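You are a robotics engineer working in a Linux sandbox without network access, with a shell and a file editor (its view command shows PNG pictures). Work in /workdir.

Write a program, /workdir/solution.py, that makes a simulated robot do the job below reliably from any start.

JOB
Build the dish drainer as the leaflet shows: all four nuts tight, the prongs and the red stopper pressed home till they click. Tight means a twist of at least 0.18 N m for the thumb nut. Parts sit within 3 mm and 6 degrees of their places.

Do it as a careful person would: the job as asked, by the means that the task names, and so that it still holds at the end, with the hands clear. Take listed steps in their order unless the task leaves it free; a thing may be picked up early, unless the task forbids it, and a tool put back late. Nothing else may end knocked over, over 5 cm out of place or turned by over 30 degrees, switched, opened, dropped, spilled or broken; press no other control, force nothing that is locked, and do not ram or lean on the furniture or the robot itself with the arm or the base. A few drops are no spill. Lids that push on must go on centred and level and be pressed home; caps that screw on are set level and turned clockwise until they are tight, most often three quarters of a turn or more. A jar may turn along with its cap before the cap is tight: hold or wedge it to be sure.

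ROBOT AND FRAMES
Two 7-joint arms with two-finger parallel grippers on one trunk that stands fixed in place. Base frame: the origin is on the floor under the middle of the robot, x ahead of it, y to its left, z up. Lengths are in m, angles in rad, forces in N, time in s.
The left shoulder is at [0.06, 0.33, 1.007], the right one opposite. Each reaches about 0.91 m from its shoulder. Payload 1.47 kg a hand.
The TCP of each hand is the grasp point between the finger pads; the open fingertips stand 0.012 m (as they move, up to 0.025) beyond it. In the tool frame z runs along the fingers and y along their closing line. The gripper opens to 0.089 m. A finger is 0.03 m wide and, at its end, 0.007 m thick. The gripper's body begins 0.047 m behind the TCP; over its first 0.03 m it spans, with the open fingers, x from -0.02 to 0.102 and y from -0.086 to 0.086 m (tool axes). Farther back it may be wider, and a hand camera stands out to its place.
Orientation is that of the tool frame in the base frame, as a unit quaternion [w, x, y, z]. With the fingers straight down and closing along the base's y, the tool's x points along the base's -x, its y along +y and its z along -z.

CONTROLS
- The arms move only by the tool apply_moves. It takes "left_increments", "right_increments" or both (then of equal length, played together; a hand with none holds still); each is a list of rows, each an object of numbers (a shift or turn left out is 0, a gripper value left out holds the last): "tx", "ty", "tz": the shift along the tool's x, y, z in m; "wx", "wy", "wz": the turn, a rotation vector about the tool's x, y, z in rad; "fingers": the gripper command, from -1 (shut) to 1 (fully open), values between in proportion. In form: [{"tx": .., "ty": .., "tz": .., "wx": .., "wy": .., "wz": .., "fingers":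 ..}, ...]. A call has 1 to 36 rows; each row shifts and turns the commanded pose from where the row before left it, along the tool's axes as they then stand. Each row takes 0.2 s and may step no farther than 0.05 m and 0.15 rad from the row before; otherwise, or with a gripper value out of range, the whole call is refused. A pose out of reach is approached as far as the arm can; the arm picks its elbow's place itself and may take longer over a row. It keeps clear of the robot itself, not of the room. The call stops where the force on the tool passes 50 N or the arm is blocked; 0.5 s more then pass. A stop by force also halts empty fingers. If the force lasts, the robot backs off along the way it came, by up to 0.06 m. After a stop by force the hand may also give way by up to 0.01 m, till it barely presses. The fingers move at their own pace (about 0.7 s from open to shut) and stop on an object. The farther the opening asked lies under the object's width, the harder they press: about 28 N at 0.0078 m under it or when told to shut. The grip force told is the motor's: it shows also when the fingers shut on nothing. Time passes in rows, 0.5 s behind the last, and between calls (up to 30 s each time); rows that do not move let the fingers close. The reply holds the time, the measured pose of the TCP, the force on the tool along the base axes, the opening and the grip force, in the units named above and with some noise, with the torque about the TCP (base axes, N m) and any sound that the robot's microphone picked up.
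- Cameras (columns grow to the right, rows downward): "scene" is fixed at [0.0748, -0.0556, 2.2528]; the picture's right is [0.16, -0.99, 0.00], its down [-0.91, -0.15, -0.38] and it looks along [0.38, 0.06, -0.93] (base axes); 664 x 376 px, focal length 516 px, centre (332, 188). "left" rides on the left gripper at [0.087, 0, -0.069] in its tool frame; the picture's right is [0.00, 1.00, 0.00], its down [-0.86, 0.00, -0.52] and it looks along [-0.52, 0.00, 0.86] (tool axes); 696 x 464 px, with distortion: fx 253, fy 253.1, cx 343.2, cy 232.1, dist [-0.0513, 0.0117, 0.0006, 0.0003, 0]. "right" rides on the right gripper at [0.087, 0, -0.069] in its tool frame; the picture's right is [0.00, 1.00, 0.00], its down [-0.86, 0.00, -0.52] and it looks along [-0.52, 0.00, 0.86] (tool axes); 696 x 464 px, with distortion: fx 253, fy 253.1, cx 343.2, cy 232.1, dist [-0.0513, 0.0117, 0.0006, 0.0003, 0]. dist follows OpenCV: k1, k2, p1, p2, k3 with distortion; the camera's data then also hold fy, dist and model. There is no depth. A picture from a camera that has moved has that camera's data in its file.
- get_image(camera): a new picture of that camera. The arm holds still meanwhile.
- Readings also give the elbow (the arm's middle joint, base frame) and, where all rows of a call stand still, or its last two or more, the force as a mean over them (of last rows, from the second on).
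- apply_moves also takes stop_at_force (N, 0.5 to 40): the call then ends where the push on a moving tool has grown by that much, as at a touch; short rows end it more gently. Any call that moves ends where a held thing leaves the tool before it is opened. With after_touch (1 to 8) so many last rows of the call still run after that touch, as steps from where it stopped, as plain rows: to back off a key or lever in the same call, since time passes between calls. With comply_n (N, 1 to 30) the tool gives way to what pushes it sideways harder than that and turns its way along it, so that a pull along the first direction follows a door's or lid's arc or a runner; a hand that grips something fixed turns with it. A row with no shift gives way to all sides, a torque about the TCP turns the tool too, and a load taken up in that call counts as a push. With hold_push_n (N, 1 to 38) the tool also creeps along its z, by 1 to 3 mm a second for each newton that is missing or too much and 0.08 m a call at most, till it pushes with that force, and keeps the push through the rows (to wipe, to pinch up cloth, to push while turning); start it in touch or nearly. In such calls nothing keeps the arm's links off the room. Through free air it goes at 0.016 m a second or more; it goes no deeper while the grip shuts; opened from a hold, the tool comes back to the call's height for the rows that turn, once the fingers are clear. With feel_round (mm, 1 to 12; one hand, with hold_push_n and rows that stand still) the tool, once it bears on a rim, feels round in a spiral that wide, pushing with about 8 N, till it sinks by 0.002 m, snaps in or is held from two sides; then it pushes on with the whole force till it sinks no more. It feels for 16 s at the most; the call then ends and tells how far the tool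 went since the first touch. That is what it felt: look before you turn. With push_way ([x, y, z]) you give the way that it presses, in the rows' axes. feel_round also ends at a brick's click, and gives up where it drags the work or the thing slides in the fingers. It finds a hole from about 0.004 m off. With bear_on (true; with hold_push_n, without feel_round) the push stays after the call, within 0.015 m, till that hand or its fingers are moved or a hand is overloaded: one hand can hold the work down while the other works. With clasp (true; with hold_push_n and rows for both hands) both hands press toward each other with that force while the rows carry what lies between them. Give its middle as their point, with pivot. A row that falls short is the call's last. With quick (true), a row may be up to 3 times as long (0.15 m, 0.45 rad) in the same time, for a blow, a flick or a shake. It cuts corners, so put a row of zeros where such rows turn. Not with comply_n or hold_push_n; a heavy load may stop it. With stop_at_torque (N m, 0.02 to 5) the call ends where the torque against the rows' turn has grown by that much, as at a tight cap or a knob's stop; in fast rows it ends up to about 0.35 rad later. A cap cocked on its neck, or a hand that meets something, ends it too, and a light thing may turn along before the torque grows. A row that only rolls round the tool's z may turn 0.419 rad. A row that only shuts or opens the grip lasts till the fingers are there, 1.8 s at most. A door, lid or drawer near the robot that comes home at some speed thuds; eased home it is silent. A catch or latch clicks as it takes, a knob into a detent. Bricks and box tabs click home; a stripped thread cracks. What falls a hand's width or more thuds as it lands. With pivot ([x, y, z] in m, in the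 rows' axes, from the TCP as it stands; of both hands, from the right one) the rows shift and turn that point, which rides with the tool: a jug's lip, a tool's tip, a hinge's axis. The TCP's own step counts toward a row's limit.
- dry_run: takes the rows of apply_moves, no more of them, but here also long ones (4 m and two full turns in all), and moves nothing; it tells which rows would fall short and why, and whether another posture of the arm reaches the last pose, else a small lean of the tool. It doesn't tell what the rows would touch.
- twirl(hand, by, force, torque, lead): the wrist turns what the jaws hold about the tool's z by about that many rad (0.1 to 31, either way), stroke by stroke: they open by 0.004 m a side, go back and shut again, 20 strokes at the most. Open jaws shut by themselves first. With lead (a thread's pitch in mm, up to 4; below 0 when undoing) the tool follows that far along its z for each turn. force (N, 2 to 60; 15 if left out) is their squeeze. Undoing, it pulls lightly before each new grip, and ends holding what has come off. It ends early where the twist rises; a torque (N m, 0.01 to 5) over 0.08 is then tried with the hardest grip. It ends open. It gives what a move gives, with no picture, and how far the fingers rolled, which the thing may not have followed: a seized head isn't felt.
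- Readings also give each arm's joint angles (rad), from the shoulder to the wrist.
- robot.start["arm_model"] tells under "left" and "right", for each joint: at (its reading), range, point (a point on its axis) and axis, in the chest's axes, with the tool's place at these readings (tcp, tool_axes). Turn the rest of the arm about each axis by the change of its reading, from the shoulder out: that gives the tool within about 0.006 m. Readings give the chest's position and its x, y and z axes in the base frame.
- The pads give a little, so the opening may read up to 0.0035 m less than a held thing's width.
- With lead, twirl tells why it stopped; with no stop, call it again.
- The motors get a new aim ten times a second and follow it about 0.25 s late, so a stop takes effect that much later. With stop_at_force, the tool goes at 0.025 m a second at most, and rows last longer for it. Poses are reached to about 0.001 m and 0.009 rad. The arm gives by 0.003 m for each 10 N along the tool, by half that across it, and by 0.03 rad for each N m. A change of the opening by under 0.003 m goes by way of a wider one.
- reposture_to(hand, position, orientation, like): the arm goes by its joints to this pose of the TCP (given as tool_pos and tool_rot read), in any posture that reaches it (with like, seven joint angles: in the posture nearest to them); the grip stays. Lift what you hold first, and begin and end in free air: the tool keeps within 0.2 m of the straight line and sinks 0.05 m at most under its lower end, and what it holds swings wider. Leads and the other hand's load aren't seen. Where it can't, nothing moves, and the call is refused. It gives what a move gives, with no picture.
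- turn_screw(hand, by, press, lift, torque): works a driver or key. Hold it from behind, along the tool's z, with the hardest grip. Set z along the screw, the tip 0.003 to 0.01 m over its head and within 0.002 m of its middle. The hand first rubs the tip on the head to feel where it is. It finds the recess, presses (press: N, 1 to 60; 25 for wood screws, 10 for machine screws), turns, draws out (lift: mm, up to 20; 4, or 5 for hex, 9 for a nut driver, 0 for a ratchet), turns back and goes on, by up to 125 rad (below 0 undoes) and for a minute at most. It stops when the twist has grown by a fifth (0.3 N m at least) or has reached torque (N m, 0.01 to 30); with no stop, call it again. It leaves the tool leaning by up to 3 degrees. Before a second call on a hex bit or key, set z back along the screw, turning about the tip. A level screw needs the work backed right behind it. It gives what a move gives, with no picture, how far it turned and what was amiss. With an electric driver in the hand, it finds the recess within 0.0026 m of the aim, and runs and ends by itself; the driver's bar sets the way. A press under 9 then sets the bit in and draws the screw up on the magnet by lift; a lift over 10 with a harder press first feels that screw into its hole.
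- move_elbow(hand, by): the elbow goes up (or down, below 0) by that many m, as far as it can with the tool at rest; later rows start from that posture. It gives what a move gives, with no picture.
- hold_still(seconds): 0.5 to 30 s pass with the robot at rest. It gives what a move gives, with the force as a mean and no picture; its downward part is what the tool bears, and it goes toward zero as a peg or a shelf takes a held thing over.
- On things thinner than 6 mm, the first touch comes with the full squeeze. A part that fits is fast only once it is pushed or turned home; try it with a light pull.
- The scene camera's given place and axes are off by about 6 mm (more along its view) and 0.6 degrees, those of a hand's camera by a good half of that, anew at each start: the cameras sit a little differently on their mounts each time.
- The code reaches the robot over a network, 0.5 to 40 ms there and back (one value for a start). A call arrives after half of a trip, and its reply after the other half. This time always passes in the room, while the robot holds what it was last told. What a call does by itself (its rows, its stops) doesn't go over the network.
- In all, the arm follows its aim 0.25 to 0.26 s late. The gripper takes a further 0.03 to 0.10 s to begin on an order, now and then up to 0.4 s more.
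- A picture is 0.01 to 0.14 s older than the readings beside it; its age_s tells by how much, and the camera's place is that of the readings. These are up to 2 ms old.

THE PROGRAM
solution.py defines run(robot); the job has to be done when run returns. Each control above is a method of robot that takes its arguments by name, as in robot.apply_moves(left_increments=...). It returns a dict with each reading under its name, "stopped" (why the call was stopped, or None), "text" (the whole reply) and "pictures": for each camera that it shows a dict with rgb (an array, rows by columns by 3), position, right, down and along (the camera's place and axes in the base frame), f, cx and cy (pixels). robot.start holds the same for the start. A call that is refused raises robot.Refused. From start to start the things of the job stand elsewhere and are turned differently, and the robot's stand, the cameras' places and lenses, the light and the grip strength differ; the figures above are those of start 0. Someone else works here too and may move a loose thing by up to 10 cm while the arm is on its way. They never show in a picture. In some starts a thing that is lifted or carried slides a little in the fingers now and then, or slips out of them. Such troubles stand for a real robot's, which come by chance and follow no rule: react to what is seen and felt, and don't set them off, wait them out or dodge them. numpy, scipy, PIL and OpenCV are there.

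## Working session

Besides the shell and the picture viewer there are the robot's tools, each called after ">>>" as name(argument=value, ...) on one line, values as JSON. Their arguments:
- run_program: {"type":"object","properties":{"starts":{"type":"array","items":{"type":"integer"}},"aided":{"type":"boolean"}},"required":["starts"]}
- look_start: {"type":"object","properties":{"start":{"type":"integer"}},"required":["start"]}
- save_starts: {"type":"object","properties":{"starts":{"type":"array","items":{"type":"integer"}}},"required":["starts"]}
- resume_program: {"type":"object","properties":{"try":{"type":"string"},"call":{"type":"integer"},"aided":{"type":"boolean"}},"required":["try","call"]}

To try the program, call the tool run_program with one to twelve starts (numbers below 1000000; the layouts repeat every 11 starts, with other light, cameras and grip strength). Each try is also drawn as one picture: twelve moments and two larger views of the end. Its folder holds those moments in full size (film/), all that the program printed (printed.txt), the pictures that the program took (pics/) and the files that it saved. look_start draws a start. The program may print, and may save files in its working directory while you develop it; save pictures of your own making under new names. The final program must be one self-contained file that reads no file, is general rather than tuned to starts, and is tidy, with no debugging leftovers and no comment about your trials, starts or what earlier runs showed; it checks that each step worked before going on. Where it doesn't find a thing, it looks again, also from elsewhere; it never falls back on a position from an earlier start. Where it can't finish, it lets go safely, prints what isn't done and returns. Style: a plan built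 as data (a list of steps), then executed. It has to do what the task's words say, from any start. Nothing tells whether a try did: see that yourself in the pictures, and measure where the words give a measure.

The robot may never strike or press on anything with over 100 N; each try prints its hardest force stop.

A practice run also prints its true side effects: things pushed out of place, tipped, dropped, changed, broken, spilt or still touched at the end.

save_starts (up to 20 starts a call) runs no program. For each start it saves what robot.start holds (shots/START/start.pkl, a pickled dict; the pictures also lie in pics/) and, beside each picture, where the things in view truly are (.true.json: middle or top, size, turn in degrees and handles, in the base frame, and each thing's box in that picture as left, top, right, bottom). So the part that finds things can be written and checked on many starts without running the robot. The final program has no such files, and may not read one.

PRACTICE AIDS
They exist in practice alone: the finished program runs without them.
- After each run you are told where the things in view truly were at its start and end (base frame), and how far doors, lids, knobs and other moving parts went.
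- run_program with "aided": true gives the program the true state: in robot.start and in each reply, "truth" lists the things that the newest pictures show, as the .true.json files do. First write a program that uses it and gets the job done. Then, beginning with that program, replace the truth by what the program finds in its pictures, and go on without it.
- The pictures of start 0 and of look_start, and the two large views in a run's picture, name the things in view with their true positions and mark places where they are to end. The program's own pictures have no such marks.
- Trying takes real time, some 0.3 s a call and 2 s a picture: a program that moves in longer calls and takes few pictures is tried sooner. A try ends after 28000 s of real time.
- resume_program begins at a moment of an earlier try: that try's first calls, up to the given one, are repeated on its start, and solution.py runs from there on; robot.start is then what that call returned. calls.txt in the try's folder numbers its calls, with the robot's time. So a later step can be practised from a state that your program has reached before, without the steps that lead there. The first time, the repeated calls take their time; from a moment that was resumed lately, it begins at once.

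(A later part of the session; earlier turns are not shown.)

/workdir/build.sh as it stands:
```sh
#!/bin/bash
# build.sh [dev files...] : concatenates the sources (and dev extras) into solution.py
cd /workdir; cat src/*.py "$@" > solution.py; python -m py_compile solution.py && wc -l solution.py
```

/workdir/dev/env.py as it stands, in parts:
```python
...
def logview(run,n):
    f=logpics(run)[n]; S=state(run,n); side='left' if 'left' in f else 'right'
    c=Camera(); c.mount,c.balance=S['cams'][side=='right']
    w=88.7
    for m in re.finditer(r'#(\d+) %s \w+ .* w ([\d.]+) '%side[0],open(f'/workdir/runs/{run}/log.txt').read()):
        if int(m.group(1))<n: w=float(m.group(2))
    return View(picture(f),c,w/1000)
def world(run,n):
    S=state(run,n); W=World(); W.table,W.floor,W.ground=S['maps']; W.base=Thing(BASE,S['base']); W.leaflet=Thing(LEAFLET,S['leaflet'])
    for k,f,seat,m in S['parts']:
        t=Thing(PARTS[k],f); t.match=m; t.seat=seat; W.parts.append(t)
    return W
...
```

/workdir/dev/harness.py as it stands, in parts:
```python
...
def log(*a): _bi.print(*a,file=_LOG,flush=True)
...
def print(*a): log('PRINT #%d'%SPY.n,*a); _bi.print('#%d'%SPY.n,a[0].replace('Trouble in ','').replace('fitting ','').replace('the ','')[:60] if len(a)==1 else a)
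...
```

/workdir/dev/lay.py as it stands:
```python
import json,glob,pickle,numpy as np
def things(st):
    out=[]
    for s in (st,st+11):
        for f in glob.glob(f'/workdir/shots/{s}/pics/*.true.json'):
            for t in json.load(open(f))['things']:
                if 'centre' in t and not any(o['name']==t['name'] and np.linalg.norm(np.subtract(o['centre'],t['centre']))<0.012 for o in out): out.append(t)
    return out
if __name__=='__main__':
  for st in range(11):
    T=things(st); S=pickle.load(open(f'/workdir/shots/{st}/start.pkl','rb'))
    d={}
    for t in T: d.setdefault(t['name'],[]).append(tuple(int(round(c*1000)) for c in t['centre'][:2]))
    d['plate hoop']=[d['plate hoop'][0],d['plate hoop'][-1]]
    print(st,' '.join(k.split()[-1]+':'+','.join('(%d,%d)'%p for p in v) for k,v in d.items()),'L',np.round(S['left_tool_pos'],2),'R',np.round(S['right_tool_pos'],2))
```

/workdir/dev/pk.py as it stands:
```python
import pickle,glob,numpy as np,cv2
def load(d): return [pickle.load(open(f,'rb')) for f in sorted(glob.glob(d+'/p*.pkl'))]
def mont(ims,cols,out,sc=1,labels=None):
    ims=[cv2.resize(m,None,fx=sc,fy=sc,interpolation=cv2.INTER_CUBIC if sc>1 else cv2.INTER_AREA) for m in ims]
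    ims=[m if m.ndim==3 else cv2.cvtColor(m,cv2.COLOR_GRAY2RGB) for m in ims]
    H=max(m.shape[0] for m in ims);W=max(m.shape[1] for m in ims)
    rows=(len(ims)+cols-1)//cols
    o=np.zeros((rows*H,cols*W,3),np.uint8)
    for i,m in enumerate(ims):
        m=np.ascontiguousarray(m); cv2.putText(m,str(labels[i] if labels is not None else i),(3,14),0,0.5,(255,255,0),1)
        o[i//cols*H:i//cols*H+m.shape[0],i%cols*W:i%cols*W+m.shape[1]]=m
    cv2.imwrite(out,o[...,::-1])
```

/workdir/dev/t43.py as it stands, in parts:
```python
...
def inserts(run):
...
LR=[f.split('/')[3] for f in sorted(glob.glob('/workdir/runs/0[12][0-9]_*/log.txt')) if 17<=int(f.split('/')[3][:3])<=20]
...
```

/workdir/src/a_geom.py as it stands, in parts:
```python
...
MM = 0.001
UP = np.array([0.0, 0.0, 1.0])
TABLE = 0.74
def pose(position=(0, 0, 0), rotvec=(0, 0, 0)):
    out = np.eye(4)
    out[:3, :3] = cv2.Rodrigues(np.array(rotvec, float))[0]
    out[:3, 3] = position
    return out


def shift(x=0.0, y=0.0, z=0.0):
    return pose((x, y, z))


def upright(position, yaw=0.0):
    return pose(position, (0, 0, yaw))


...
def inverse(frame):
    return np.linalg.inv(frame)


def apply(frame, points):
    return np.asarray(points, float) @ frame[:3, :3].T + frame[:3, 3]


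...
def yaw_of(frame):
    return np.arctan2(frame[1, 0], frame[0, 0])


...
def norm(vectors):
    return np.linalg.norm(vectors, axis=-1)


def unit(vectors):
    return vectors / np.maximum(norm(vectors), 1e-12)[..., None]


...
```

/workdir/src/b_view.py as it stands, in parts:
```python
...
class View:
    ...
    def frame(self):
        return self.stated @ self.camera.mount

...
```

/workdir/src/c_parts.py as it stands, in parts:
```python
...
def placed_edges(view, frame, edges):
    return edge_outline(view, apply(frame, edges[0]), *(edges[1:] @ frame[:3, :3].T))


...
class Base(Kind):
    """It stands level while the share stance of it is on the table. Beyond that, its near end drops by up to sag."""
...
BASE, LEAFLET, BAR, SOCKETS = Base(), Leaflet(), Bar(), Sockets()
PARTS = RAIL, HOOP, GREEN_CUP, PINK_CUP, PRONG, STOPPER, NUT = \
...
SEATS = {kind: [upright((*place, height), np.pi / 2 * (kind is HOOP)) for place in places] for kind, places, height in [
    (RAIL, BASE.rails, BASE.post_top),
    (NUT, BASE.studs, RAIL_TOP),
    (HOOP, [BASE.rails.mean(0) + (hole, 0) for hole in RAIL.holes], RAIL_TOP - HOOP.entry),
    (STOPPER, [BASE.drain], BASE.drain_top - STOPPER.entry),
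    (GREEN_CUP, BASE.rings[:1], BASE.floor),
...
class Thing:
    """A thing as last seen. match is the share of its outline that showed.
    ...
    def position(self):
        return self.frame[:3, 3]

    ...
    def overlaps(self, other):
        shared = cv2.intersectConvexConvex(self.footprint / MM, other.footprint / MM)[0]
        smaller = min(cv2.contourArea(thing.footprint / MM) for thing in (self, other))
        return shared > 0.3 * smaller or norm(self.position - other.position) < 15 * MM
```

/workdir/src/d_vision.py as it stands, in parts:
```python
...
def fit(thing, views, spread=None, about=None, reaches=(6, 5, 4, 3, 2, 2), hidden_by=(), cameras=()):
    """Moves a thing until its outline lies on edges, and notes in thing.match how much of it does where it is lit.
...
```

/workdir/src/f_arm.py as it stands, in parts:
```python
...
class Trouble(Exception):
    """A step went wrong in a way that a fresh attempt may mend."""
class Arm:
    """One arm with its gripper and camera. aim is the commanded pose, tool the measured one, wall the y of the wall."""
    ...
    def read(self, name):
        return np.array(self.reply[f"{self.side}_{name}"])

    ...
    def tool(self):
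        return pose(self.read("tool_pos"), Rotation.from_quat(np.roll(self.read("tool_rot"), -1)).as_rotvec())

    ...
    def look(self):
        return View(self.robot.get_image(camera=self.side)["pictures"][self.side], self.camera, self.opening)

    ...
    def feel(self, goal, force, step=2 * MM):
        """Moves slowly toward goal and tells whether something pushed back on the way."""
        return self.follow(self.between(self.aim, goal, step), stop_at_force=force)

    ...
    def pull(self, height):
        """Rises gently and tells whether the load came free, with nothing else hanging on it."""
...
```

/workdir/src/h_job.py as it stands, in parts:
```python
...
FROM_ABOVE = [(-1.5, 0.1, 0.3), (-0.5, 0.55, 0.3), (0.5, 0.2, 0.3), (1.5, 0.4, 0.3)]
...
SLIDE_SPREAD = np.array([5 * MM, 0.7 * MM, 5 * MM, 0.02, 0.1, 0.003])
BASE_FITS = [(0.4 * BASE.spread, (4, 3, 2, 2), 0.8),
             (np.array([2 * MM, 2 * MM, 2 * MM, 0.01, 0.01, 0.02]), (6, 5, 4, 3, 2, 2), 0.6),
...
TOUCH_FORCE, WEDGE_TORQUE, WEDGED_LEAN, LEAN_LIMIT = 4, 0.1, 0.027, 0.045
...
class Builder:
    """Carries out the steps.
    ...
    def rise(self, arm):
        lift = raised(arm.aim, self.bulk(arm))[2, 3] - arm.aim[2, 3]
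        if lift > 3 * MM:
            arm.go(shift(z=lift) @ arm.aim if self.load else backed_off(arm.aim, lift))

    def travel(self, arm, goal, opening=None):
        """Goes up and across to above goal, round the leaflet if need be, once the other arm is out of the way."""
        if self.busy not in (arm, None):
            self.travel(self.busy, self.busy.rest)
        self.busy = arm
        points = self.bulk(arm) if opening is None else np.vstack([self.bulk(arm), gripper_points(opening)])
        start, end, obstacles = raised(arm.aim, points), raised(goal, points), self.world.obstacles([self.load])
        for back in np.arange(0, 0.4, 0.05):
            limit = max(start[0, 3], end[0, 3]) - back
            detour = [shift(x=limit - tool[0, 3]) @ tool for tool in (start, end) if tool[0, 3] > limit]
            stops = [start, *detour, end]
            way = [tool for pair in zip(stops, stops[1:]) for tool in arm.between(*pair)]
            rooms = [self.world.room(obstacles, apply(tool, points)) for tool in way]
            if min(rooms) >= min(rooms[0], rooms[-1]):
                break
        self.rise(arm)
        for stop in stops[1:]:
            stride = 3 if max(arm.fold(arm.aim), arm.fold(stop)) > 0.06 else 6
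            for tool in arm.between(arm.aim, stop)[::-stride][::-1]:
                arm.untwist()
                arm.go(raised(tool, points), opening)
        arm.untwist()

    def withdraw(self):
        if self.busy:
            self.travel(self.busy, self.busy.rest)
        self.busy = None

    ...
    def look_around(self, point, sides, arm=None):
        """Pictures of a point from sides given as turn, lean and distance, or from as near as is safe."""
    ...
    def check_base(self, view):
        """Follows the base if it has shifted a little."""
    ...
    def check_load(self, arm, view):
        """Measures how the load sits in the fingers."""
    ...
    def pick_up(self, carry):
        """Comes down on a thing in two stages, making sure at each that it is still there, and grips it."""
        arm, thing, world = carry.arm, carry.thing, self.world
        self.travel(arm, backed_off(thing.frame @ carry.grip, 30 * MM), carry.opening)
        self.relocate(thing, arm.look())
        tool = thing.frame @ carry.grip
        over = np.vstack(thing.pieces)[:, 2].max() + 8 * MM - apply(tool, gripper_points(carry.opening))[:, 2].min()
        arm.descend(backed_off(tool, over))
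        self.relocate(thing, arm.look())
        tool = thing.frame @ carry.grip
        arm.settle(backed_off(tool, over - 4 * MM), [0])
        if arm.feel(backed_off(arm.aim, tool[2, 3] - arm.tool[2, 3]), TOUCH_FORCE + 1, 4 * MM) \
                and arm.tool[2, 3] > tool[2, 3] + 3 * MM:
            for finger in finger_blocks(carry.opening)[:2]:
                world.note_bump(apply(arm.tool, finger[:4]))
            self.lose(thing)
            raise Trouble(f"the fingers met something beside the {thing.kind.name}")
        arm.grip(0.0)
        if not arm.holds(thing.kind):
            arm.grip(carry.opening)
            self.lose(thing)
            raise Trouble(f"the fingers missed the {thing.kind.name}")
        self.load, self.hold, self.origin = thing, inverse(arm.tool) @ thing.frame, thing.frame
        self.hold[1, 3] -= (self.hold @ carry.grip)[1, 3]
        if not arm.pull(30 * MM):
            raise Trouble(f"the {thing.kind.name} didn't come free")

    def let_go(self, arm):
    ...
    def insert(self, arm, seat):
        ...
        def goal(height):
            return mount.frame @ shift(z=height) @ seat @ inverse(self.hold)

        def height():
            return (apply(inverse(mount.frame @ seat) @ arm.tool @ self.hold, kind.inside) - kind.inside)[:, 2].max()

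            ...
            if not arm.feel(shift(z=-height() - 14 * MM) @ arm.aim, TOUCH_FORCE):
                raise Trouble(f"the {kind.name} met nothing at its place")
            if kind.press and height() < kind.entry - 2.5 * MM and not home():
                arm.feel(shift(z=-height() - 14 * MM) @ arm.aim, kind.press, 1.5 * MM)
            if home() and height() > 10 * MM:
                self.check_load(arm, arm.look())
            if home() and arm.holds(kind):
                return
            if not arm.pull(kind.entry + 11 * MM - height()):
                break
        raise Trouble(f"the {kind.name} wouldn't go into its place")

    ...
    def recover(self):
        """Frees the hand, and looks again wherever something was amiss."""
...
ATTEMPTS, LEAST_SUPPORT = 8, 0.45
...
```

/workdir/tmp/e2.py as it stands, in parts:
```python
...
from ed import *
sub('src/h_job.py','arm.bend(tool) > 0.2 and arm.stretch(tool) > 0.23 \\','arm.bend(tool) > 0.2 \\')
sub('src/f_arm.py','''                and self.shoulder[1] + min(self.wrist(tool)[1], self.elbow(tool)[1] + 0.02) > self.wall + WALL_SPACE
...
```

```bash
cd /workdir/dev; cat > t44.py <<'E'
from t43 import *
import env
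VAR={'level':(0.4*BASE.spread,9),'4dof':(np.array([1.6*MM,1.6*MM,1*MM,0,0,.02]),9),'lev+graze1.7':(0.4*BASE.spread,1.7),'4dof+graze1.7':(np.array([1.6*MM,1.6*MM,1*MM,0,0,.02]),1.7),'4dof+graze1.3':(np.array([1.6*MM,1.6*MM,1*MM,0,0,.02]),1.3),'tight':(np.array([.2*MM,.2*MM,.2*MM,0,0,.003]),9),'tight+g':(np.array([.2*MM,.2*MM,.2*MM,0,0,.003]),1.7)}
LIM=[9]
def outlines(self,view,frame):
    rays=self.edges[0]-apply(inverse(frame),view.eye)
    keep=np.abs((rays*self.edges[2]).sum(1))<-LIM[0]*rays[:,2]
    return [(self.channel,*placed_edges(view,frame,self.edges[:,keep]))]
Base.outlines=outlines
def job(run):
    rows=[]
    for c in inserts(run):
        if not(c['ok'] and c['pecks']) or c['kind']=='hoop': continue
        kind=[k for k in PARTS if k.name==c['kind']][0]
        W=world(run,c['pics'][0]); V=[logview(run,n) for n in c['pics'][:2]]; vl=logview(run,c['pics'][-1])
        truth=c['loads'][-1]+c['end']-vl.tool[:3,3]*1000
        seat=min(SEATS[kind],key=lambda s:norm((W.base.frame@s)[:2,3]*1000-truth[:2]))
        hid=[t for t in W.parts if t.seat is not None]; es=[]; ms=[]
        for sp,LIM[0] in VAR.values():
            f=W.base.frame
            for v,p in zip(V,c['loads']):
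                b=fit(Thing(BASE,f),[v],sp,None,(4,3,2,2),hid+[Thing(kind,upright(p*MM,yaw_of(f)))]); f=upright((*b.position[:2],TABLE),yaw_of(b.frame))
            es.append((((f@seat)[:3,3]*1000-truth)*[1,1,0]@f[:3,:3])[:2]); ms.append(b.match)
        rows.append((c['kind'],np.array(es),ms))
    return rows
if __name__=='__main__':
    with Pool(2) as p: R=[r for rs in p.map(job,LR) for r in rs]
    for k in ('rail','nut','stopper','green cup','pink cup','prong'):
        E=np.array([r[1] for r in R if r[0]==k]); M=np.array([r[2] for r in R if r[0]==k]); ok=norm(E).min(1)<3; E=E[ok]; print(k,len(E))
        for i,n in enumerate(VAR): print('  %-14s'%n,E[:,i].mean(0),E[:,i].std(0),'rms %.2f p90 %.2f'%(np.sqrt((norm(E[:,i])**2).mean()),np.percentile(norm(E[:,i]),90)),'m %.2f'%M[:,i].mean())
E
time python t44.py
```

```text
rail 82
  level          [-0.47 -0.09] [0.85 0.53] rms 1.11 p90 1.51 m 0.93
  4dof           [-0.39 -0.04] [0.76 0.5 ] rms 0.99 p90 1.42 m 0.96
  lev+graze1.7   [-0.47 -0.09] [0.85 0.53] rms 1.11 p90 1.51 m 0.93
  4dof+graze1.7  [-0.39 -0.04] [0.76 0.5 ] rms 0.99 p90 1.42 m 0.96
  4dof+graze1.3  [-0.26 -0.04] [0.64 0.52] rms 0.87 p90 1.35 m 0.93
  tight          [-0.26 -0.03] [0.67 0.5 ] rms 0.88 p90 1.38 m 0.95
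  tight+g        [-0.26 -0.03] [0.67 0.5 ] rms 0.88 p90 1.38 m 0.95
nut 152
  level          [ 0.04 -0.13] [0.55 0.64] rms 0.85 p90 1.28 m 0.90
  4dof           [-0.01 -0.06] [0.53 0.64] rms 0.83 p90 1.22 m 0.92
  lev+graze1.7   [ 0.03 -0.13] [0.54 0.65] rms 0.86 p90 1.30 m 0.92
  4dof+graze1.7  [ 0.03 -0.08] [0.52 0.65] rms 0.84 p90 1.26 m 0.93
  4dof+graze1.3  [ 0.05 -0.05] [0.54 0.65] rms 0.85 p90 1.28 m 0.93
  tight          [ 0.01 -0.07] [0.51 0.64] rms 0.82 p90 1.16 m 0.91
  tight+g        [ 0.02 -0.08] [0.5  0.64] rms 0.82 p90 1.16 m 0.92
stopper 22
  level          [0.04 0.27] [0.46 0.65] rms 0.84 p90 1.07 m 0.92
  4dof           [-0.12  0.24] [0.49 0.61] rms 0.82 p90 1.28 m 0.93
  lev+graze1.7   [0.   0.27] [0.48 0.65] rms 0.85 p90 1.06 m 0.93
  4dof+graze1.7  [-0.13  0.24] [0.5 0.6] rms 0.83 p90 1.28 m 0.94
  4dof+graze1.3  [-0.12  0.25] [0.5 0.6] rms 0.83 p90 1.28 m 0.94
  tight          [-0.08  0.26] [0.44 0.62] rms 0.80 p90 1.13 m 0.93
  tight+g        [-0.08  0.26] [0.43 0.61] rms 0.80 p90 1.13 m 0.93
green cup 22
  level          [ 0.01 -0.4 ] [0.57 0.78] rms 1.05 p90 1.45 m 0.84
  4dof           [-0.09 -0.33] [0.56 0.8 ] rms 1.03 p90 1.49 m 0.85
  lev+graze1.7   [ 0.01 -0.4 ] [0.57 0.78] rms 1.05 p90 1.45 m 0.85
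  4dof+graze1.7  [-0.08 -0.34] [0.56 0.8 ] rms 1.04 p90 1.49 m 0.86
  4dof+graze1.3  [-0.01 -0.35] [0.6  0.79] rms 1.05 p90 1.49 m 0.86
  tight          [-0.14 -0.39] [0.56 0.79] rms 1.05 p90 1.56 m 0.84
  tight+g        [-0.14 -0.4 ] [0.56 0.79] rms 1.05 p90 1.56 m 0.85
pink cup 22
  level          [-0.02 -0.04] [0.7  0.71] rms 1.00 p90 1.26 m 0.86
  4dof           [-0.06 -0.03] [0.68 0.7 ] rms 0.97 p90 1.27 m 0.87
  lev+graze1.7   [-0.02 -0.05] [0.7  0.71] rms 1.00 p90 1.26 m 0.87
  4dof+graze1.7  [-0.06 -0.03] [0.68 0.69] rms 0.97 p90 1.27 m 0.87
  4dof+graze1.3  [-0.05 -0.03] [0.68 0.69] rms 0.97 p90 1.27 m 0.88
  tight          [-0.08 -0.14] [0.65 0.69] rms 0.96 p90 1.24 m 0.87
  tight+g        [-0.07 -0.14] [0.65 0.69] rms 0.96 p90 1.24 m 0.87
prong 65
  level          [-0.09  0.27] [0.93 0.93] rms 1.35 p90 2.08 m 0.91
  4dof           [-0.05  0.4 ] [0.92 0.93] rms 1.37 p90 2.13 m 0.93
  lev+graze1.7   [-0.09  0.28] [0.94 0.94] rms 1.36 p90 2.08 m 0.91
  4dof+graze1.7  [-0.02  0.36] [0.92 0.93] rms 1.36 p90 2.13 m 0.93
  4dof+graze1.3  [0.   0.35] [0.91 0.94] rms 1.35 p90 2.13 m 0.93
  tight          [-0.04  0.37] [0.84 0.93] rms 1.31 p90 2.10 m 0.92
  tight+g        [-0.04  0.36] [0.84 0.93] rms 1.30 p90 2.10 m 0.92
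real	0m59.455s
user	1m51.503s
sys	0m2.146s
```

```bash
cd /workdir/dev; sed -e "s/^VAR=.*/VAR={k:(np.array(k)*MM,(4,3,2,2)) for k in [(1.6,1.6,0,0,0,20),(.2,.2,.2,0,0,3),(.2,.2,.5,0,0,3),(.1,.1,.5,0,0,1.5),(.3,.3,.5,0,0,5)]}/" t39.py > t45.py; python t45.py | awk '!/pecks 1/' | cut -c1-150; grep -n "def plan_carry" -A48 ../src/g_plan.py; sed -n 1,68p ../src/e_world.py
```

```text
020 194 0 pecks 2   [ -1.5  -0.8   0.2] [ -0.4  -0.5   0.0] [ -0.3  -0.4   0.0] [ -0.1  -0.3  -0.0] [ -0.5  -0.5   0.0]
020 202 1 pecks 5 S [ -0.0   0.4   0.4] [  0.0   0.4   0.4] [  0.0   0.4   0.4] [ -0.0   0.4   0.3] [  0.0   0.4   0.4]
020 203 1 pecks 6   [ -0.0   0.3   0.2] [ -0.0   0.2   0.2] [ -0.0   0.2   0.2] [ -0.0   0.2   0.2] [ -0.0   0.2   0.2]
024 211 0 pecks 7   [ -1.9  -0.6   0.3] [ -0.1   0.2   0.1] [ -0.1   0.3   0.1] [  0.0   0.2   0.1] [ -0.2   0.3   0.0]
024 212 0 pecks 2   [ -0.6  -0.2  -0.1] [  0.1   0.1  -0.2] [  0.1   0.2  -0.2] [  0.1   0.1  -0.2] [  0.1   0.2  -0.2]
024 213 1 pecks 5 S [  0.0  -0.3  -0.0] [  0.0  -0.3  -0.0] [  0.0  -0.3  -0.0] [  0.0  -0.3  -0.0] [  0.0  -0.3  -0.0]
024 214 0 pecks 2   [ -2.2  -1.3   0.2] [ -0.2  -0.3  -0.1] [ -0.1  -0.3  -0.1] [ -0.0  -0.2  -0.1] [ -0.2  -0.3  -0.1]
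024 215 1 pecks 5 S [  0.0  -0.3  -0.2] [  0.0  -0.3  -0.2] [  0.0  -0.3  -0.2] [  0.0  -0.3  -0.2] [  0.0  -0.3  -0.2]
024 217 0 pecks 2   [  0.0   0.1  -0.2] [ -0.1  -0.3  -0.1] [ -0.2  -0.3  -0.1] [ -0.1  -0.2  -0.1] [ -0.3  -0.4  -0.1]
024 217 1 pecks 2   [ -0.0   0.8   0.7] [ -0.0   0.7   0.7] [ -0.0   0.7   0.7] [ -0.0   0.7   0.6] [ -0.0   0.7   0.7]
024 218 0 pecks 7 S [ -1.5  -1.3   0.0] [ -0.4  -0.8  -0.1] [ -0.4  -0.8  -0.1] [ -0.2  -0.6  -0.1] [ -0.5  -0.9  -0.1]
029 223 1 pecks 6   [ -0.0   0.6   0.2] [ -0.0   0.5   0.2] [ -0.0   0.5   0.2] [ -0.0   0.4   0.1] [ -0.0   0.5   0.2]
029 228 0 pecks 7   [  1.6   0.4  -1.0] [  0.1  -0.6  -0.7] [ -0.1  -0.8  -0.7] [  0.0  -0.3  -0.3] [ -0.2  -0.9  -0.7]
029 228 1 pecks 4   [  0.0   0.0   0.0] [  0.0   0.0   0.0] [  0.0   0.0   0.0] [  0.0   0.0   0.0] [  0.0   0.0   0.0]
029 229 0 pecks 7 S [ -2.3  -1.0  -0.2] [ -0.3  -0.6  -0.4] [ -0.3  -0.5  -0.4] [ -0.1  -0.3  -0.4] [ -0.6  -0.6  -0.4]
029 231 0 pecks 2 S [  0.4   0.4  -0.4] [  0.5   0.7   0.2] [  0.5   0.7   0.3] [  0.4   0.6   0.0] [  0.5   0.8   0.4]
029 242 0 pecks 2 S [  0.3   0.4  -0.3] [  0.1   0.4   0.2] [  0.0   0.4   0.3] [  0.1   0.4   0.1] [ -0.0   0.4   0.4]
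[[-0.41 -0.13 -0.06]
 [-0.06 -0.07 -0.05]
 [-0.06 -0.07 -0.05]
 [-0.01  0.   -0.03]
 [-0.1  -0.09 -0.05]]
[[1.07 0.74 0.39]
 [0.17 0.44 0.34]
 [0.16 0.45 0.33]
 [0.08 0.32 0.27]
 [0.22 0.48 0.33]]
56:def plan_carry(world, arms, thing, target, obstacles=None):
57-    """The easiest way for one arm to take a thing to target, or None. grip is the tool's pose in the thing's frame."""
58-    kind, best = thing.kind, None
59-    obstacles = world.obstacles([thing]) if obstacles is None else obstacles
60-    options = [(effort + extra, grip, kind.width + 2 * gap)
61-               for effort, grip in kind.grips(thing.fallen) for extra, gap in ((0, kind.gap), (1.5, kind.gap / 2))]
62-    for (effort, grip, opening), arm in product(sorted(options, key=lambda option: option[0]), arms):
63-        if best and effort > best.cost:
64-            break
65-        taking, take = best_turn(world, obstacles, arm, kind, thing.frame, grip, opening)
66-        if take is None:
67-            continue
68-        leaving, leave = best_turn(world, obstacles, arm, kind, target, grip, kind.width + 2 * RELEASE_GAP)
69-        if leave is not None and (best is None or effort + taking + leaving < best.cost):
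70-            best = Carry(effort + taking + leaving, arm, thing, take @ grip, opening, target @ leave @ inverse(take))
71-    return best
72-
73-
74-def free_places(world, thing, near, keep_out=()):
75-    """Poses where a thing can stand with room around it, the nearest to the given point first."""
76-    heights = world.heights([thing])
77-    taken = ((heights > world.floor + 1 * MM) | (world.table == 0)).astype(np.uint8)
78-    for corners in keep_out:
79-        world.paint(taken, corners, 1)
80-    room = cv2.distanceTransform(1 - taken, cv2.DIST_L2, 3) * world.grid.cell
81-    spots = box(np.arange(0.25, 0.8, 0.02), np.arange(-0.5, 0.5, 0.02), [TABLE])
82-    places = []
83-    for spot in spots[np.argsort(norm(spots[:, :2] - near[:2]))]:
84-        for yaw in (0, np.pi / 2) if thing.kind.period else (0,):
85-            place = upright((*spot[:2], world.floor_at(spot) + 4 * MM), yaw)
86-            spare = world.grid.read(room, apply(place, thing.kind.inside)).min()
87-            if spare > 30 * MM and all(norm(spot - other[:3, 3]) > 0.05 for other in places):
88-                places.append(place)
89-    return places
90-
91-
92-def plan_move(world, arms, thing, near, keep_out=(), onward=None):
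93-    """A carry that stands a thing on a free place, from which it can be taken to onward if that is given, or None.
94-
95-    If a fallen thing can't be stood up in one go, it is laid where it can; a rail is left to tip onto its foot."""
96-    kind, obstacles, places = thing.kind, world.obstacles([thing]), free_places(world, thing, near, keep_out)[:25]
97-    stages = [(place, onward) for place in places]
98-    if thing.fallen:
99-        lying = Thing(kind, pose(rotvec=(min(tilt_of(thing.frame), 0.76 if kind is RAIL else 1.6), 0, 0)))
100-        rest = shift(*-lying.middle[:2], -lying.bottom) @ lying.frame
101-        stages += [(place @ spin(yaw) @ rest, None if kind is RAIL else place)
102-                   for place in places[:12] for yaw in np.arange(0, 6, kind.period or np.pi / 4)]
103-    options = []
104-    for place, goal in stages:
# ---------------------------------------------------------------------------- what stands on the table

TRAY_FLOOR, TRAY_RIM, HOLDER_TOP = TABLE + np.array([4, 12.5, 26]) * MM
MARGINS = np.array([0, 2, 4, 8, 14]) * MM


def disc(radius):
    return cv2.getStructuringElement(cv2.MORPH_ELLIPSE, (2 * int(round(radius)) + 1,) * 2)


def patches(mask, width):
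    """The outlines of the patches in a mask that are at least so many cells wide."""
    mask = cv2.morphologyEx(mask.astype(np.uint8), cv2.MORPH_OPEN, np.ones((width, width), np.uint8))
    return [outline[:, 0] for outline in cv2.findContours(mask, cv2.RETR_EXTERNAL, cv2.CHAIN_APPROX_NONE)[0]]


def around(point, distance):
    return point[:2] - distance, point[:2] + distance


def distinct(candidates, others=()):
    """The clearest of the candidates that overlap neither each other nor the others."""
    found = []
    for thing in sorted(candidates, key=lambda candidate: -candidate.match * min(candidate.score, 0.7) ** 0.3):
        if thing.match > thing.kind.least_match and not any(thing.overlaps(other) for other in [*others, *found]):
            found.append(thing)
    return found


class World:
    """The things that have been seen, and maps of the table: floor bears things, ground adds rims and walls."""

    def __init__(self):
        self.grid = Grid((0.0, -0.9), (1.2, 0.9), 2 * MM)
        self.base, self.leaflet, self.parts = None, None, []
        self.table = np.ones(self.grid.shape, np.uint8)
        self.floor = np.full(self.grid.shape, (TABLE + TRAY_FLOOR) / 2, np.float32)
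        self.ground = self.floor.copy()

    @property
    def things(self):
        return [thing for thing in (self.base, self.leaflet) if thing] + self.parts

    @property
    def wall(self):
        """The y of the table's right edge, where the wall is."""
        return self.grid.low[1] + self.grid.cell * self.table.any(1).argmax()

    def loose(self, kind):
        return [thing for thing in self.parts if thing.kind is kind and thing.seat is None]

    def missing(self, kind):
        return kind.count - sum(thing.kind is kind for thing in self.parts)

    def seated(self, seat):
        return next((thing for thing in self.parts if thing.seat is seat), None)

    def move_base(self, frame):
        self.base.frame = frame
        for thing in self.parts:
            if thing.seat is not None:
                thing.frame = frame @ thing.seat

    def floor_at(self, point):
        if np.all(np.abs(apply(inverse(self.base.frame), point)[:2]) < BASE.half):
            return TABLE + BASE.floor
        return float(self.grid.read(self.floor, point))
```

```bash
cd /workdir; sed -n 68,260p src/e_world.py
```

```text
    def bears(self, base, share=BASE.stance):
        """Whether this share of a base at this pose, reckoned from its middle, is on the table."""
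        return self.grid.read(self.table, apply(base, share * BASE.edges[0])).all()

    def behind_leaflet(self, point):
        x, y, _ = apply(inverse(self.leaflet.frame), point)
        return x > 0 and abs(y) < LEAFLET.half_width

    def paint(self, layer, points, value):
        cells = ((points[:, :2] - self.grid.low) / self.grid.cell * 16).round().astype(np.int32)
        cv2.fillConvexPoly(layer, cv2.convexHull(cells), float(value), shift=4)

    def note_bump(self, points):
        """Raises the ground under points that have met something unseen."""
        layer = np.zeros_like(self.ground)
        self.paint(layer, points, points[:, 2].min())
        self.ground = np.maximum(self.ground, layer)

    def map_table(self, views):
        """Tells the table from the trays on it and the space around it, by where wood shows."""
        layers = []
        for view in views:
            rgb, clear = view.rgb, view.clear(self.things, 3)
            wood = (likeness(rgb, WOOD, 0.16) > 0.5) & (rgb[..., 0] > 50)
            layers.append(self.grid.overhead(view, np.dstack([wood * clear, clear]).astype(np.float32), TRAY_RIM))
        wooden, seen = cv2.split(sum(layers))
        bare = patches(wooden > np.maximum(0.7 * seen, 1.5), 9)
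        middle = self.grid.cells(self.base.position)
        corners = np.vstack([patch for patch in bare if norm(patch - middle).min() * self.grid.cell < 0.58])
        self.table[:] = 0
        cv2.fillConvexPoly(self.table, cv2.boxPoints(cv2.minAreaRect(corners)).round().astype(np.int32), 1)
        distances = [cv2.distanceTransform(1 - known.astype(np.uint8), cv2.DIST_L2, 3)
                     for known in (wooden > 0.9, (wooden <= 0.9) & (seen > 1.5))]
        covered, trays = (distances[1] < distances[0]) * self.table, np.zeros_like(self.table)
        for thing in (self.base, self.leaflet):
            self.paint(covered, 1.05 * thing.footprint - 0.05 * thing.footprint.mean(0), 0)
        for patch in patches(covered, 45):
            if not self.behind_leaflet(self.grid.points(patch.mean(0), TABLE)):
                cv2.fillConvexPoly(trays, cv2.convexHull(patch), 1)
        self.floor[:] = np.where(cv2.erode(trays, disc(4)), TRAY_FLOOR, TABLE)
        self.ground[:] = np.where(trays > cv2.erode(trays, disc(2)), TRAY_RIM, self.floor)
        for hoop in self.loose(HOOP):
            for foot in HOOP.wire[[0, -1]]:
                self.paint(self.ground, apply(hoop.frame, foot + box((-11, 11), (-22, 22), [0]) * MM), HOLDER_TOP)
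        rows = np.flatnonzero(self.table.any(1))
        self.ground[:rows[0] + 20] = self.ground[rows[-1] + 20:] = TABLE + 1

    def heights(self, without=()):
        """A map of how high everything but these things reaches."""
        layer = np.zeros_like(self.ground)
        pieces = [piece for thing in self.things if thing not in without for piece in thing.pieces]
        for piece in sorted(pieces, key=lambda points: points[:, 2].max()):
            self.paint(layer, piece, piece[:, 2].max())
        return np.maximum(layer, self.ground)

    def obstacles(self, without=()):
        """That map, widened by each of the MARGINS in turn."""
        layer = self.heights(without)
        return np.dstack([cv2.dilate(layer, disc(margin / self.grid.cell)) for margin in MARGINS])

    def room(self, obstacles, points):
        """How many of the MARGINS these points keep; 0 means that they touch something."""
        return int(np.all(points[:, 2:] > self.grid.read(obstacles, points), 0).sum())

    def plausible(self, thing):
        """Whether a sighting is on the table before the leaflet, and isn't the drain, which looks like a nut."""
        at_drain = norm(apply(inverse(self.base.frame), thing.middle)[:2] - BASE.drain) < 15 * MM
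        return (self.grid.read(self.table, thing.footprint).any() and not self.behind_leaflet(thing.position)
                and not (thing.kind is NUT and at_drain))

    def spot(self, kind, views, area, wanted):
        """The loose things of a kind that the views show within the area, the clearest first.

        A free pose always fits a little better than a standing one, so it has to win by a margin."""
        others = [thing for thing in self.parts if thing.seat is not None or (thing.kind is not kind and thing.match)]
        standing = [thing for tilt, floor in product(kind.stands, (TABLE, TRAY_FLOOR))
                    for thing in sweep(kind, views, area, floor, kind.count + 5, tilt)]
        for thing in filter(self.plausible, standing):
            thing.frame[2, 3] += self.floor_at(thing.position) + kind.perch - thing.bottom
            fit(thing, nearest_views(thing, views), reaches=WIDE_REACHES)
        found = distinct(standing, others)
        sure = [thing for thing in found if thing.match > kind.sure_match]
        if len(sure) < wanted:
            fallen = hunt(kind, views, area, others + sure)
            fallen += hunt_rails(views, area, others + sure) if kind is RAIL else []
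            for thing in filter(self.plausible, fallen):
                fit(thing, nearest_views(thing, views), FALLEN_SPREAD, upright(thing.middle), WIDE_REACHES)
                sunk, level = thing.bottom < TABLE - 3 * MM, abs(thing.frame[2, 2]) > 0.94
                thing.match -= 1 if sunk else 0.04 if kind is RAIL and not thing.fallen else 0.2 if level else 0.1
            found = sure + distinct([thing for thing in found + fallen
                                     if all(norm(thing.middle - other.middle) > 12 * MM for other in others + sure)])
        return found[:kind.count]

    def check_seats(self, views):
        """Finds missing parts that have settled into their seats by themselves."""
        for kind, seats in SEATS.items():
            for seat in seats:
                thing = Thing(kind, self.base.frame @ seat)
                if self.missing(kind) and not kind.clicks and not self.seated(seat) \
                        and sum(shows_seated(thing, view) for view in views) > len(views) / 2:
                    thing.seat = seat
                    self.parts.append(thing)

    def update(self, views, area, kinds=PARTS):
        """Brings the loose parts within the area up to date. One that doesn't show keeps its place, with no match."""
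        nearby = [thing for thing in self.parts if np.all((area[0] < thing.middle[:2]) & (thing.middle[:2] < area[1]))]
        for thing in nearby:
            if thing.seat is None and sighted(thing, nearest_views(thing, views)).match < thing.kind.least_match:
                thing.match = 0.0
        for kind in kinds:
            known, missing = self.loose(kind), self.missing(kind)
            if not missing and all(thing.match for thing in known):
                continue
            lost = [thing for thing in known if not thing.match or thing in nearby]
            for thing in lost:
                thing.match = 0.0
            strangers = []
            for new in self.spot(kind, views, area, missing + len(lost)):
                old = next((thing for thing in known if norm(thing.middle - new.middle) < 12 * MM), None)
                if old:
                    old.adopt(new)
                else:
                    strangers.append(new)
            for new in strangers:
                lost = [thing for thing in lost if not thing.match]
                if missing:
                    self.parts.append(new)
                    missing -= 1
                elif lost:
                    min(lost, key=lambda thing: norm(thing.position - new.position)).adopt(new)
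```

```bash
cd /workdir; python - <<'E'
p='src/h_job.py'; s=open(p).read()
def sub(a,b):
    global s
    assert s.count(a)==1,a
    s=s.replace(a,b)
sub('''BASE_FITS = [(0.4 * BASE.spread, (4, 3, 2, 2), 0.8),''','''BASE_FITS = [(np.array([0.2 * MM, 0.2 * MM, 0.3 * MM, 0, 0, 0.003]), (4, 3, 2, 2), 0.8),''')
sub('''        if not arm.pull(30 * MM):
            raise Trouble(f"the {thing.kind.name} didn't come free")
''','''        if not self.draw_out(arm, 30 * MM):
            raise Trouble(f"the {thing.kind.name} didn't come free")

    def draw_out(self, arm, height):
        """Lifts the load and tells whether it came free. A rail is levelled first, or it would jam on a stud."""
        thing = self.load
        if thing.kind is RAIL and not thing.fallen and thing.overlaps(self.world.base):
            self.check_load(arm, arm.look())
            low, high = sorted(apply(thing.frame, RAIL.inside[[0, -1]] * [1, 1, 0]), key=lambda end: end[2])
            along = unit(high - low)
            arm.feel(pose(high, np.cross(along, along * [1, 1, 0])) @ shift(*-high) @ arm.aim, TOUCH_FORCE)
        return arm.pull(height)
''')
sub('''            if not arm.pull(kind.entry + 11 * MM - height()):''','''            if not self.draw_out(arm, kind.entry + 11 * MM - height()):''')
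sub('''        self.rise(arm)
        self.check_base(arm.look())
        if abs(''','''        self.rise(arm)
        for view in [arm.look()] + self.look_around(world.base.position, FROM_ABOVE[1:3], arm):
            self.check_base(view)
        if abs(''')
open(p,'w').write(s)
E
cat > dev/x7.py <<'E'

# ---- experiment: rails only, with deliberate one-ended misses
_settle=Arm.settle; MISS=[]
def settle(self,goal,heights=(5*MM,2.5*MM,0.0)):
    if _sys._getframe(1).f_code.co_name=='insert' and MISS:
        end,ang=MISS.pop(); p=apply(goal@BB.hold,(end*.11,0,0)); goal=pose(p,(0,0,ang))@shift(*-p)@goal; log('MISS',end,ang)
    return _settle(self,goal,heights)
Arm.settle=settle
_do=Builder.draw_out; GIVEUP=[]
def draw_out(B,arm,h):
    ins=_sys._getframe(1).f_code.co_name=='insert'
    if ins and GIVEUP and not MISS:
        GIVEUP.pop(); log('GIVE UP'); B.origin=None; arm.pull(h); return False
    r=_do(B,arm,h); log('DRAW',ins,r,apply(inverse(B.world.base.frame)@B.load.frame,[(-.11,0,0),(.11,0,0)]).ravel()*1000,'grip',arm.read('finger_force')); return r
Builder.draw_out=draw_out
def _run(robot):
    global BB
    BB=B=Builder(robot)
    def do(f,*a):
        for _ in range(5):
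            try: B.recover(); return f(*a)
            except Trouble as t: print(str(t))
    do(B.survey); do(B.slide_base,SEATS[RAIL]+SEATS[NUT],LEAST_SUPPORT)
    for n,s in enumerate(SEATS[RAIL]):
        MISS[:]=[(1,.016),(-1,.016),(1,-.016),(-1,-.016)][n:]
        do(B.fit_part,RAIL,s)
    B.withdraw()
E
./build.sh dev/harness.py dev/x7.py
```

```text
2066 solution.py
```

>>> run_program(starts=[231,229,223,228], aided=true)

```text
start 231: the program ran to its end; ended at 730 s after 541 calls; force stops 0; side effects: none; picture: runs/031_start231/film.png
truly, at the start (base frame, m): drainer base middle [0.584, -0.036, 0.764], turned -177.0 degrees; beech rail middle [0.595, 0.25, 0.752], turned 0.0 degrees; beech rail middle [0.595, 0.305, 0.752], turned 0.0 degrees; plate hoop middle [0.67, -0.217, 0.791], turned -90.0 degrees; plate hoop middle [0.67, -0.254, 0.791], turned -90.0 degrees; plate hoop middle [0.67, -0.292, 0.791], turned -90.0 degrees; plate hoop middle [0.67, -0.33, 0.791], turned -90.0 degrees; plate hoop middle [0.67, -0.368, 0.791], turned -90.0 degrees; plate hoop middle [0.67, -0.406, 0.791], turned -90.0 degrees; cutlery cup middle [0.538, -0.287, 0.788], turned -19.0 degrees; cutlery cup middle [0.69, -0.469, 0.784], turned 4.0 degrees; thumb nut middle [0.575, 0.15, 0.748], turned -174.0 degrees; thumb nut middle [0.884, 0.334, 0.748], turned 58.0 degrees; thumb nut middle [0.513, 0.131, 0.748], turned -117.0 degrees; thumb nut middle [0.453, 0.158, 0.748], turned 57.0 degrees; glass prong middle [0.507, 0.532, 0.783], turned 154.0 degrees
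truly, at the end (base frame, m): drainer base middle [0.535, -0.019, 0.764], turned -170.0 degrees; beech rail middle [0.565, 0.036, 0.763], turned -1.0 degrees; beech rail middle [0.585, -0.094, 0.768], turned 9.0 degrees; plate hoop middle [0.67, -0.217, 0.791], turned -90.0 degrees; plate hoop middle [0.67, -0.254, 0.791], turned -90.0 degrees; plate hoop middle [0.67, -0.292, 0.791], turned -90.0 degrees; plate hoop middle [0.67, -0.33, 0.791], turned -90.0 degrees; plate hoop middle [0.67, -0.368, 0.791], turned -90.0 degrees; plate hoop middle [0.67, -0.406, 0.791], turned -90.0 degrees; cutlery cup middle [0.538, -0.287, 0.788], turned -19.0 degrees; cutlery cup middle [0.69, -0.469, 0.784], turned 4.0 degrees; thumb nut middle [0.575, 0.15, 0.748], turned -174.0 degrees; thumb nut middle [0.884, 0.334, 0.748], turned 58.0 degrees; thumb nut middle [0.513, 0.131, 0.748], turned -117.0 degrees; thumb nut middle [0.453, 0.158, 0.748], turned 57.0 degrees; glass prong middle [0.507, 0.532, 0.783], turned 154.0 degrees
#182 rail wouldn't go into its place
#237 rail didn't come free
#332 rail wouldn't go into its place
#386 rail didn't come free
#438 rail didn't come free
#489 rail didn't come free
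#540 rail didn't come free
#541 ('CRASH', 'oal) + [goal], opening)\n  File "solution.py", line 1142, in follow\n    if self.send(rows, aim, **options):\n       ~~~~~~~~~^^^^^^^^^^^^^^^^^^^^^^\n  File "solution.py", line 1130, in send\n    raise Trouble("the load slipped out of the fingers")\n<run_path>.Trouble: the load slipped out of the fingers\n')

start 229: the program ran to its end; ended at 664 s after 575 calls; force stops 0; side effects: none; picture: runs/031_start229/film.png
truly, at the start (base frame, m): drainer base middle [0.678, 0.055, 0.764], turned -87.0 degrees; beech rail middle [0.645, 0.3, 0.752], turned 0.0 degrees; beech rail middle [0.645, 0.355, 0.752], turned 0.0 degrees; plate hoop middle [0.724, -0.181, 0.791], turned -91.0 degrees; plate hoop middle [0.723, -0.219, 0.791], turned -91.0 degrees; plate hoop middle [0.723, -0.257, 0.791], turned -91.0 degrees; plate hoop middle [0.723, -0.295, 0.791], turned -91.0 degrees; plate hoop middle [0.722, -0.333, 0.791], turned -91.0 degrees; plate hoop middle [0.722, -0.371, 0.791], turned -91.0 degrees; cutlery cup middle [0.491, -0.004, 0.784], turned 14.0 degrees; cutlery cup middle [0.605, -0.222, 0.788], turned -50.0 degrees; thumb nut middle [0.497, 0.114, 0.748], turned -5.0 degrees; thumb nut middle [0.501, 0.215, 0.748], turned 97.0 degrees; thumb nut middle [0.459, 0.421, 0.748], turned -38.0 degrees; thumb nut middle [0.675, 0.438, 0.752], turned -81.0 degrees; glass prong middle [0.517, 0.569, 0.783], turned -74.0 degrees
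truly, at the end (base frame, m): drainer base middle [0.598, 0.057, 0.764], turned -86.0 degrees; beech rail middle [0.567, 0.091, 0.768], turned -86.0 degrees; beech rail middle [0.677, 0.099, 0.768], turned -86.0 degrees; plate hoop middle [0.724, -0.181, 0.791], turned -91.0 degrees; plate hoop middle [0.723, -0.219, 0.791], turned -91.0 degrees; plate hoop middle [0.723, -0.257, 0.791], turned -91.0 degrees; plate hoop middle [0.723, -0.295, 0.791], turned -91.0 degrees; plate hoop middle [0.722, -0.333, 0.791], turned -91.0 degrees; plate hoop middle [0.722, -0.371, 0.791], turned -91.0 degrees; cutlery cup middle [0.551, -0.281, 0.788], turned -2.0 degrees; cutlery cup middle [0.605, -0.222, 0.788], turned -50.0 degrees; thumb nut middle [0.61, 0.419, 0.752], turned 37.0 degrees; thumb nut middle [0.549, 0.419, 0.752], turned 126.0 degrees; thumb nut middle [0.459, 0.421, 0.748], turned -38.0 degrees; thumb nut middle [0.675, 0.438, 0.752], turned -81.0 degrees; glass prong middle [0.517, 0.569, 0.783], turned -74.0 degrees
#349 rail wouldn't go into its place
#541 rail wouldn't go into its place

start 223: the program ran to its end; ended at 301 s after 238 calls; force stops 0; side effects: none; picture: runs/031_start223/film.png
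truly, at the start (base frame, m): drainer base middle [0.484, -0.002, 0.764], turned 6.0 degrees; beech rail middle [0.495, 0.2, 0.752], turned 0.0 degrees; beech rail middle [0.495, 0.255, 0.752], turned 0.0 degrees; plate hoop middle [0.59, -0.26, 0.791], turned -93.0 degrees; plate hoop middle [0.588, -0.298, 0.791], turned -93.0 degrees; plate hoop middle [0.586, -0.336, 0.791], turned -93.0 degrees; plate hoop middle [0.585, -0.374, 0.791], turned -93.0 degrees; plate hoop middle [0.583, -0.412, 0.791], turned -93.0 degrees; plate hoop middle [0.581, -0.45, 0.791], turned -93.0 degrees; cutlery cup middle [0.475, -0.344, 0.788], turned 178.0 degrees; cutlery cup middle [0.548, -0.562, 0.784], turned 170.0 degrees; thumb nut middle [0.525, 0.473, 0.748], turned 13.0 degrees; thumb nut middle [0.663, 0.397, 0.748], turned 151.0 degrees; thumb nut middle [0.367, 0.312, 0.752], turned 84.0 degrees; thumb nut middle [0.501, 0.385, 0.752], turned -142.0 degrees; glass prong middle [0.628, 0.3, 0.787], turned 91.0 degrees
truly, at the end (base frame, m): drainer base middle [0.484, -0.002, 0.764], turned 6.0 degrees; beech rail middle [0.451, -0.033, 0.768], turned 6.0 degrees; beech rail middle [0.439, 0.076, 0.768], turned 6.0 degrees; plate hoop middle [0.59, -0.26, 0.791], turned -93.0 degrees; plate hoop middle [0.588, -0.298, 0.791], turned -93.0 degrees; plate hoop middle [0.586, -0.336, 0.791], turned -93.0 degrees; plate hoop middle [0.585, -0.374, 0.791], turned -93.0 degrees; plate hoop middle [0.583, -0.412, 0.791], turned -93.0 degrees; plate hoop middle [0.581, -0.45, 0.791], turned -93.0 degrees; cutlery cup middle [0.475, -0.344, 0.788], turned 178.0 degrees; cutlery cup middle [0.548, -0.562, 0.784], turned 170.0 degrees; thumb nut middle [0.663, 0.397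, 0.748], turned 151.0 degrees; thumb nut middle [0.367, 0.312, 0.752], turned 84.0 degrees; thumb nut middle [0.501, 0.385, 0.752], turned -142.0 degrees; glass prong middle [0.628, 0.3, 0.787], turned 91.0 degrees; glass prong middle [0.776, 0.278, 0.783], turned -74.0 degrees

start 228: the program ran to its end; ended at 347 s after 270 calls; force stops 0; side effects: none; picture: runs/031_start228/film.png
truly, at the start (base frame, m): drainer base middle [0.593, 0.051, 0.764], turned -89.0 degrees; beech rail middle [0.545, 0.3, 0.752], turned 0.0 degrees; beech rail middle [0.545, 0.355, 0.752], turned 0.0 degrees; plate hoop middle [0.62, -0.166, 0.791], turned -90.0 degrees; plate hoop middle [0.62, -0.205, 0.791], turned -90.0 degrees; plate hoop middle [0.62, -0.243, 0.791], turned -90.0 degrees; plate hoop middle [0.62, -0.281, 0.791], turned -90.0 degrees; plate hoop middle [0.62, -0.318, 0.791], turned -90.0 degrees; plate hoop middle [0.62, -0.356, 0.791], turned -90.0 degrees; cutlery cup middle [0.398, 0.049, 0.784], turned -14.0 degrees; cutlery cup middle [0.584, -0.438, 0.784], turned -67.0 degrees; thumb nut middle [0.375, 0.33, 0.748], turned 71.0 degrees; thumb nut middle [0.504, 0.445, 0.752], turned -54.0 degrees; thumb nut middle [0.417, 0.161, 0.748], turned -75.0 degrees; thumb nut middle [0.596, 0.576, 0.748], turned 51.0 degrees; glass prong middle [0.569, 0.485, 0.787], turned -4.0 degrees
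truly, at the end (base frame, m): drainer base middle [0.593, 0.052, 0.764], turned -89.0 degrees; beech rail middle [0.565, 0.087, 0.768], turned -89.0 degrees; beech rail middle [0.674, 0.089, 0.768], turned -89.0 degrees; plate hoop middle [0.62, -0.166, 0.791], turned -90.0 degrees; plate hoop middle [0.62, -0.205, 0.791], turned -90.0 degrees; plate hoop middle [0.62, -0.243, 0.791], turned -90.0 degrees; plate hoop middle [0.62, -0.281, 0.791], turned -90.0 degrees; plate hoop middle [0.62, -0.318, 0.791], turned -90.0 degrees; plate hoop middle [0.62, -0.356, 0.791], turned -90.0 degrees; cutlery cup middle [0.398, 0.049, 0.784], turned -14.0 degrees; cutlery cup middle [0.584, -0.438, 0.784], turned -67.0 degrees; thumb nut middle [0.375, 0.33, 0.748], turned 71.0 degrees; thumb nut middle [0.504, 0.445, 0.752], turned -54.0 degrees; thumb nut middle [0.417, 0.161, 0.748], turned -75.0 degrees; thumb nut middle [0.596, 0.576, 0.748], turned 51.0 degrees; glass prong middle [0.569, 0.485, 0.787], turned -4.0 degrees
#115 rail isn't where it was
```

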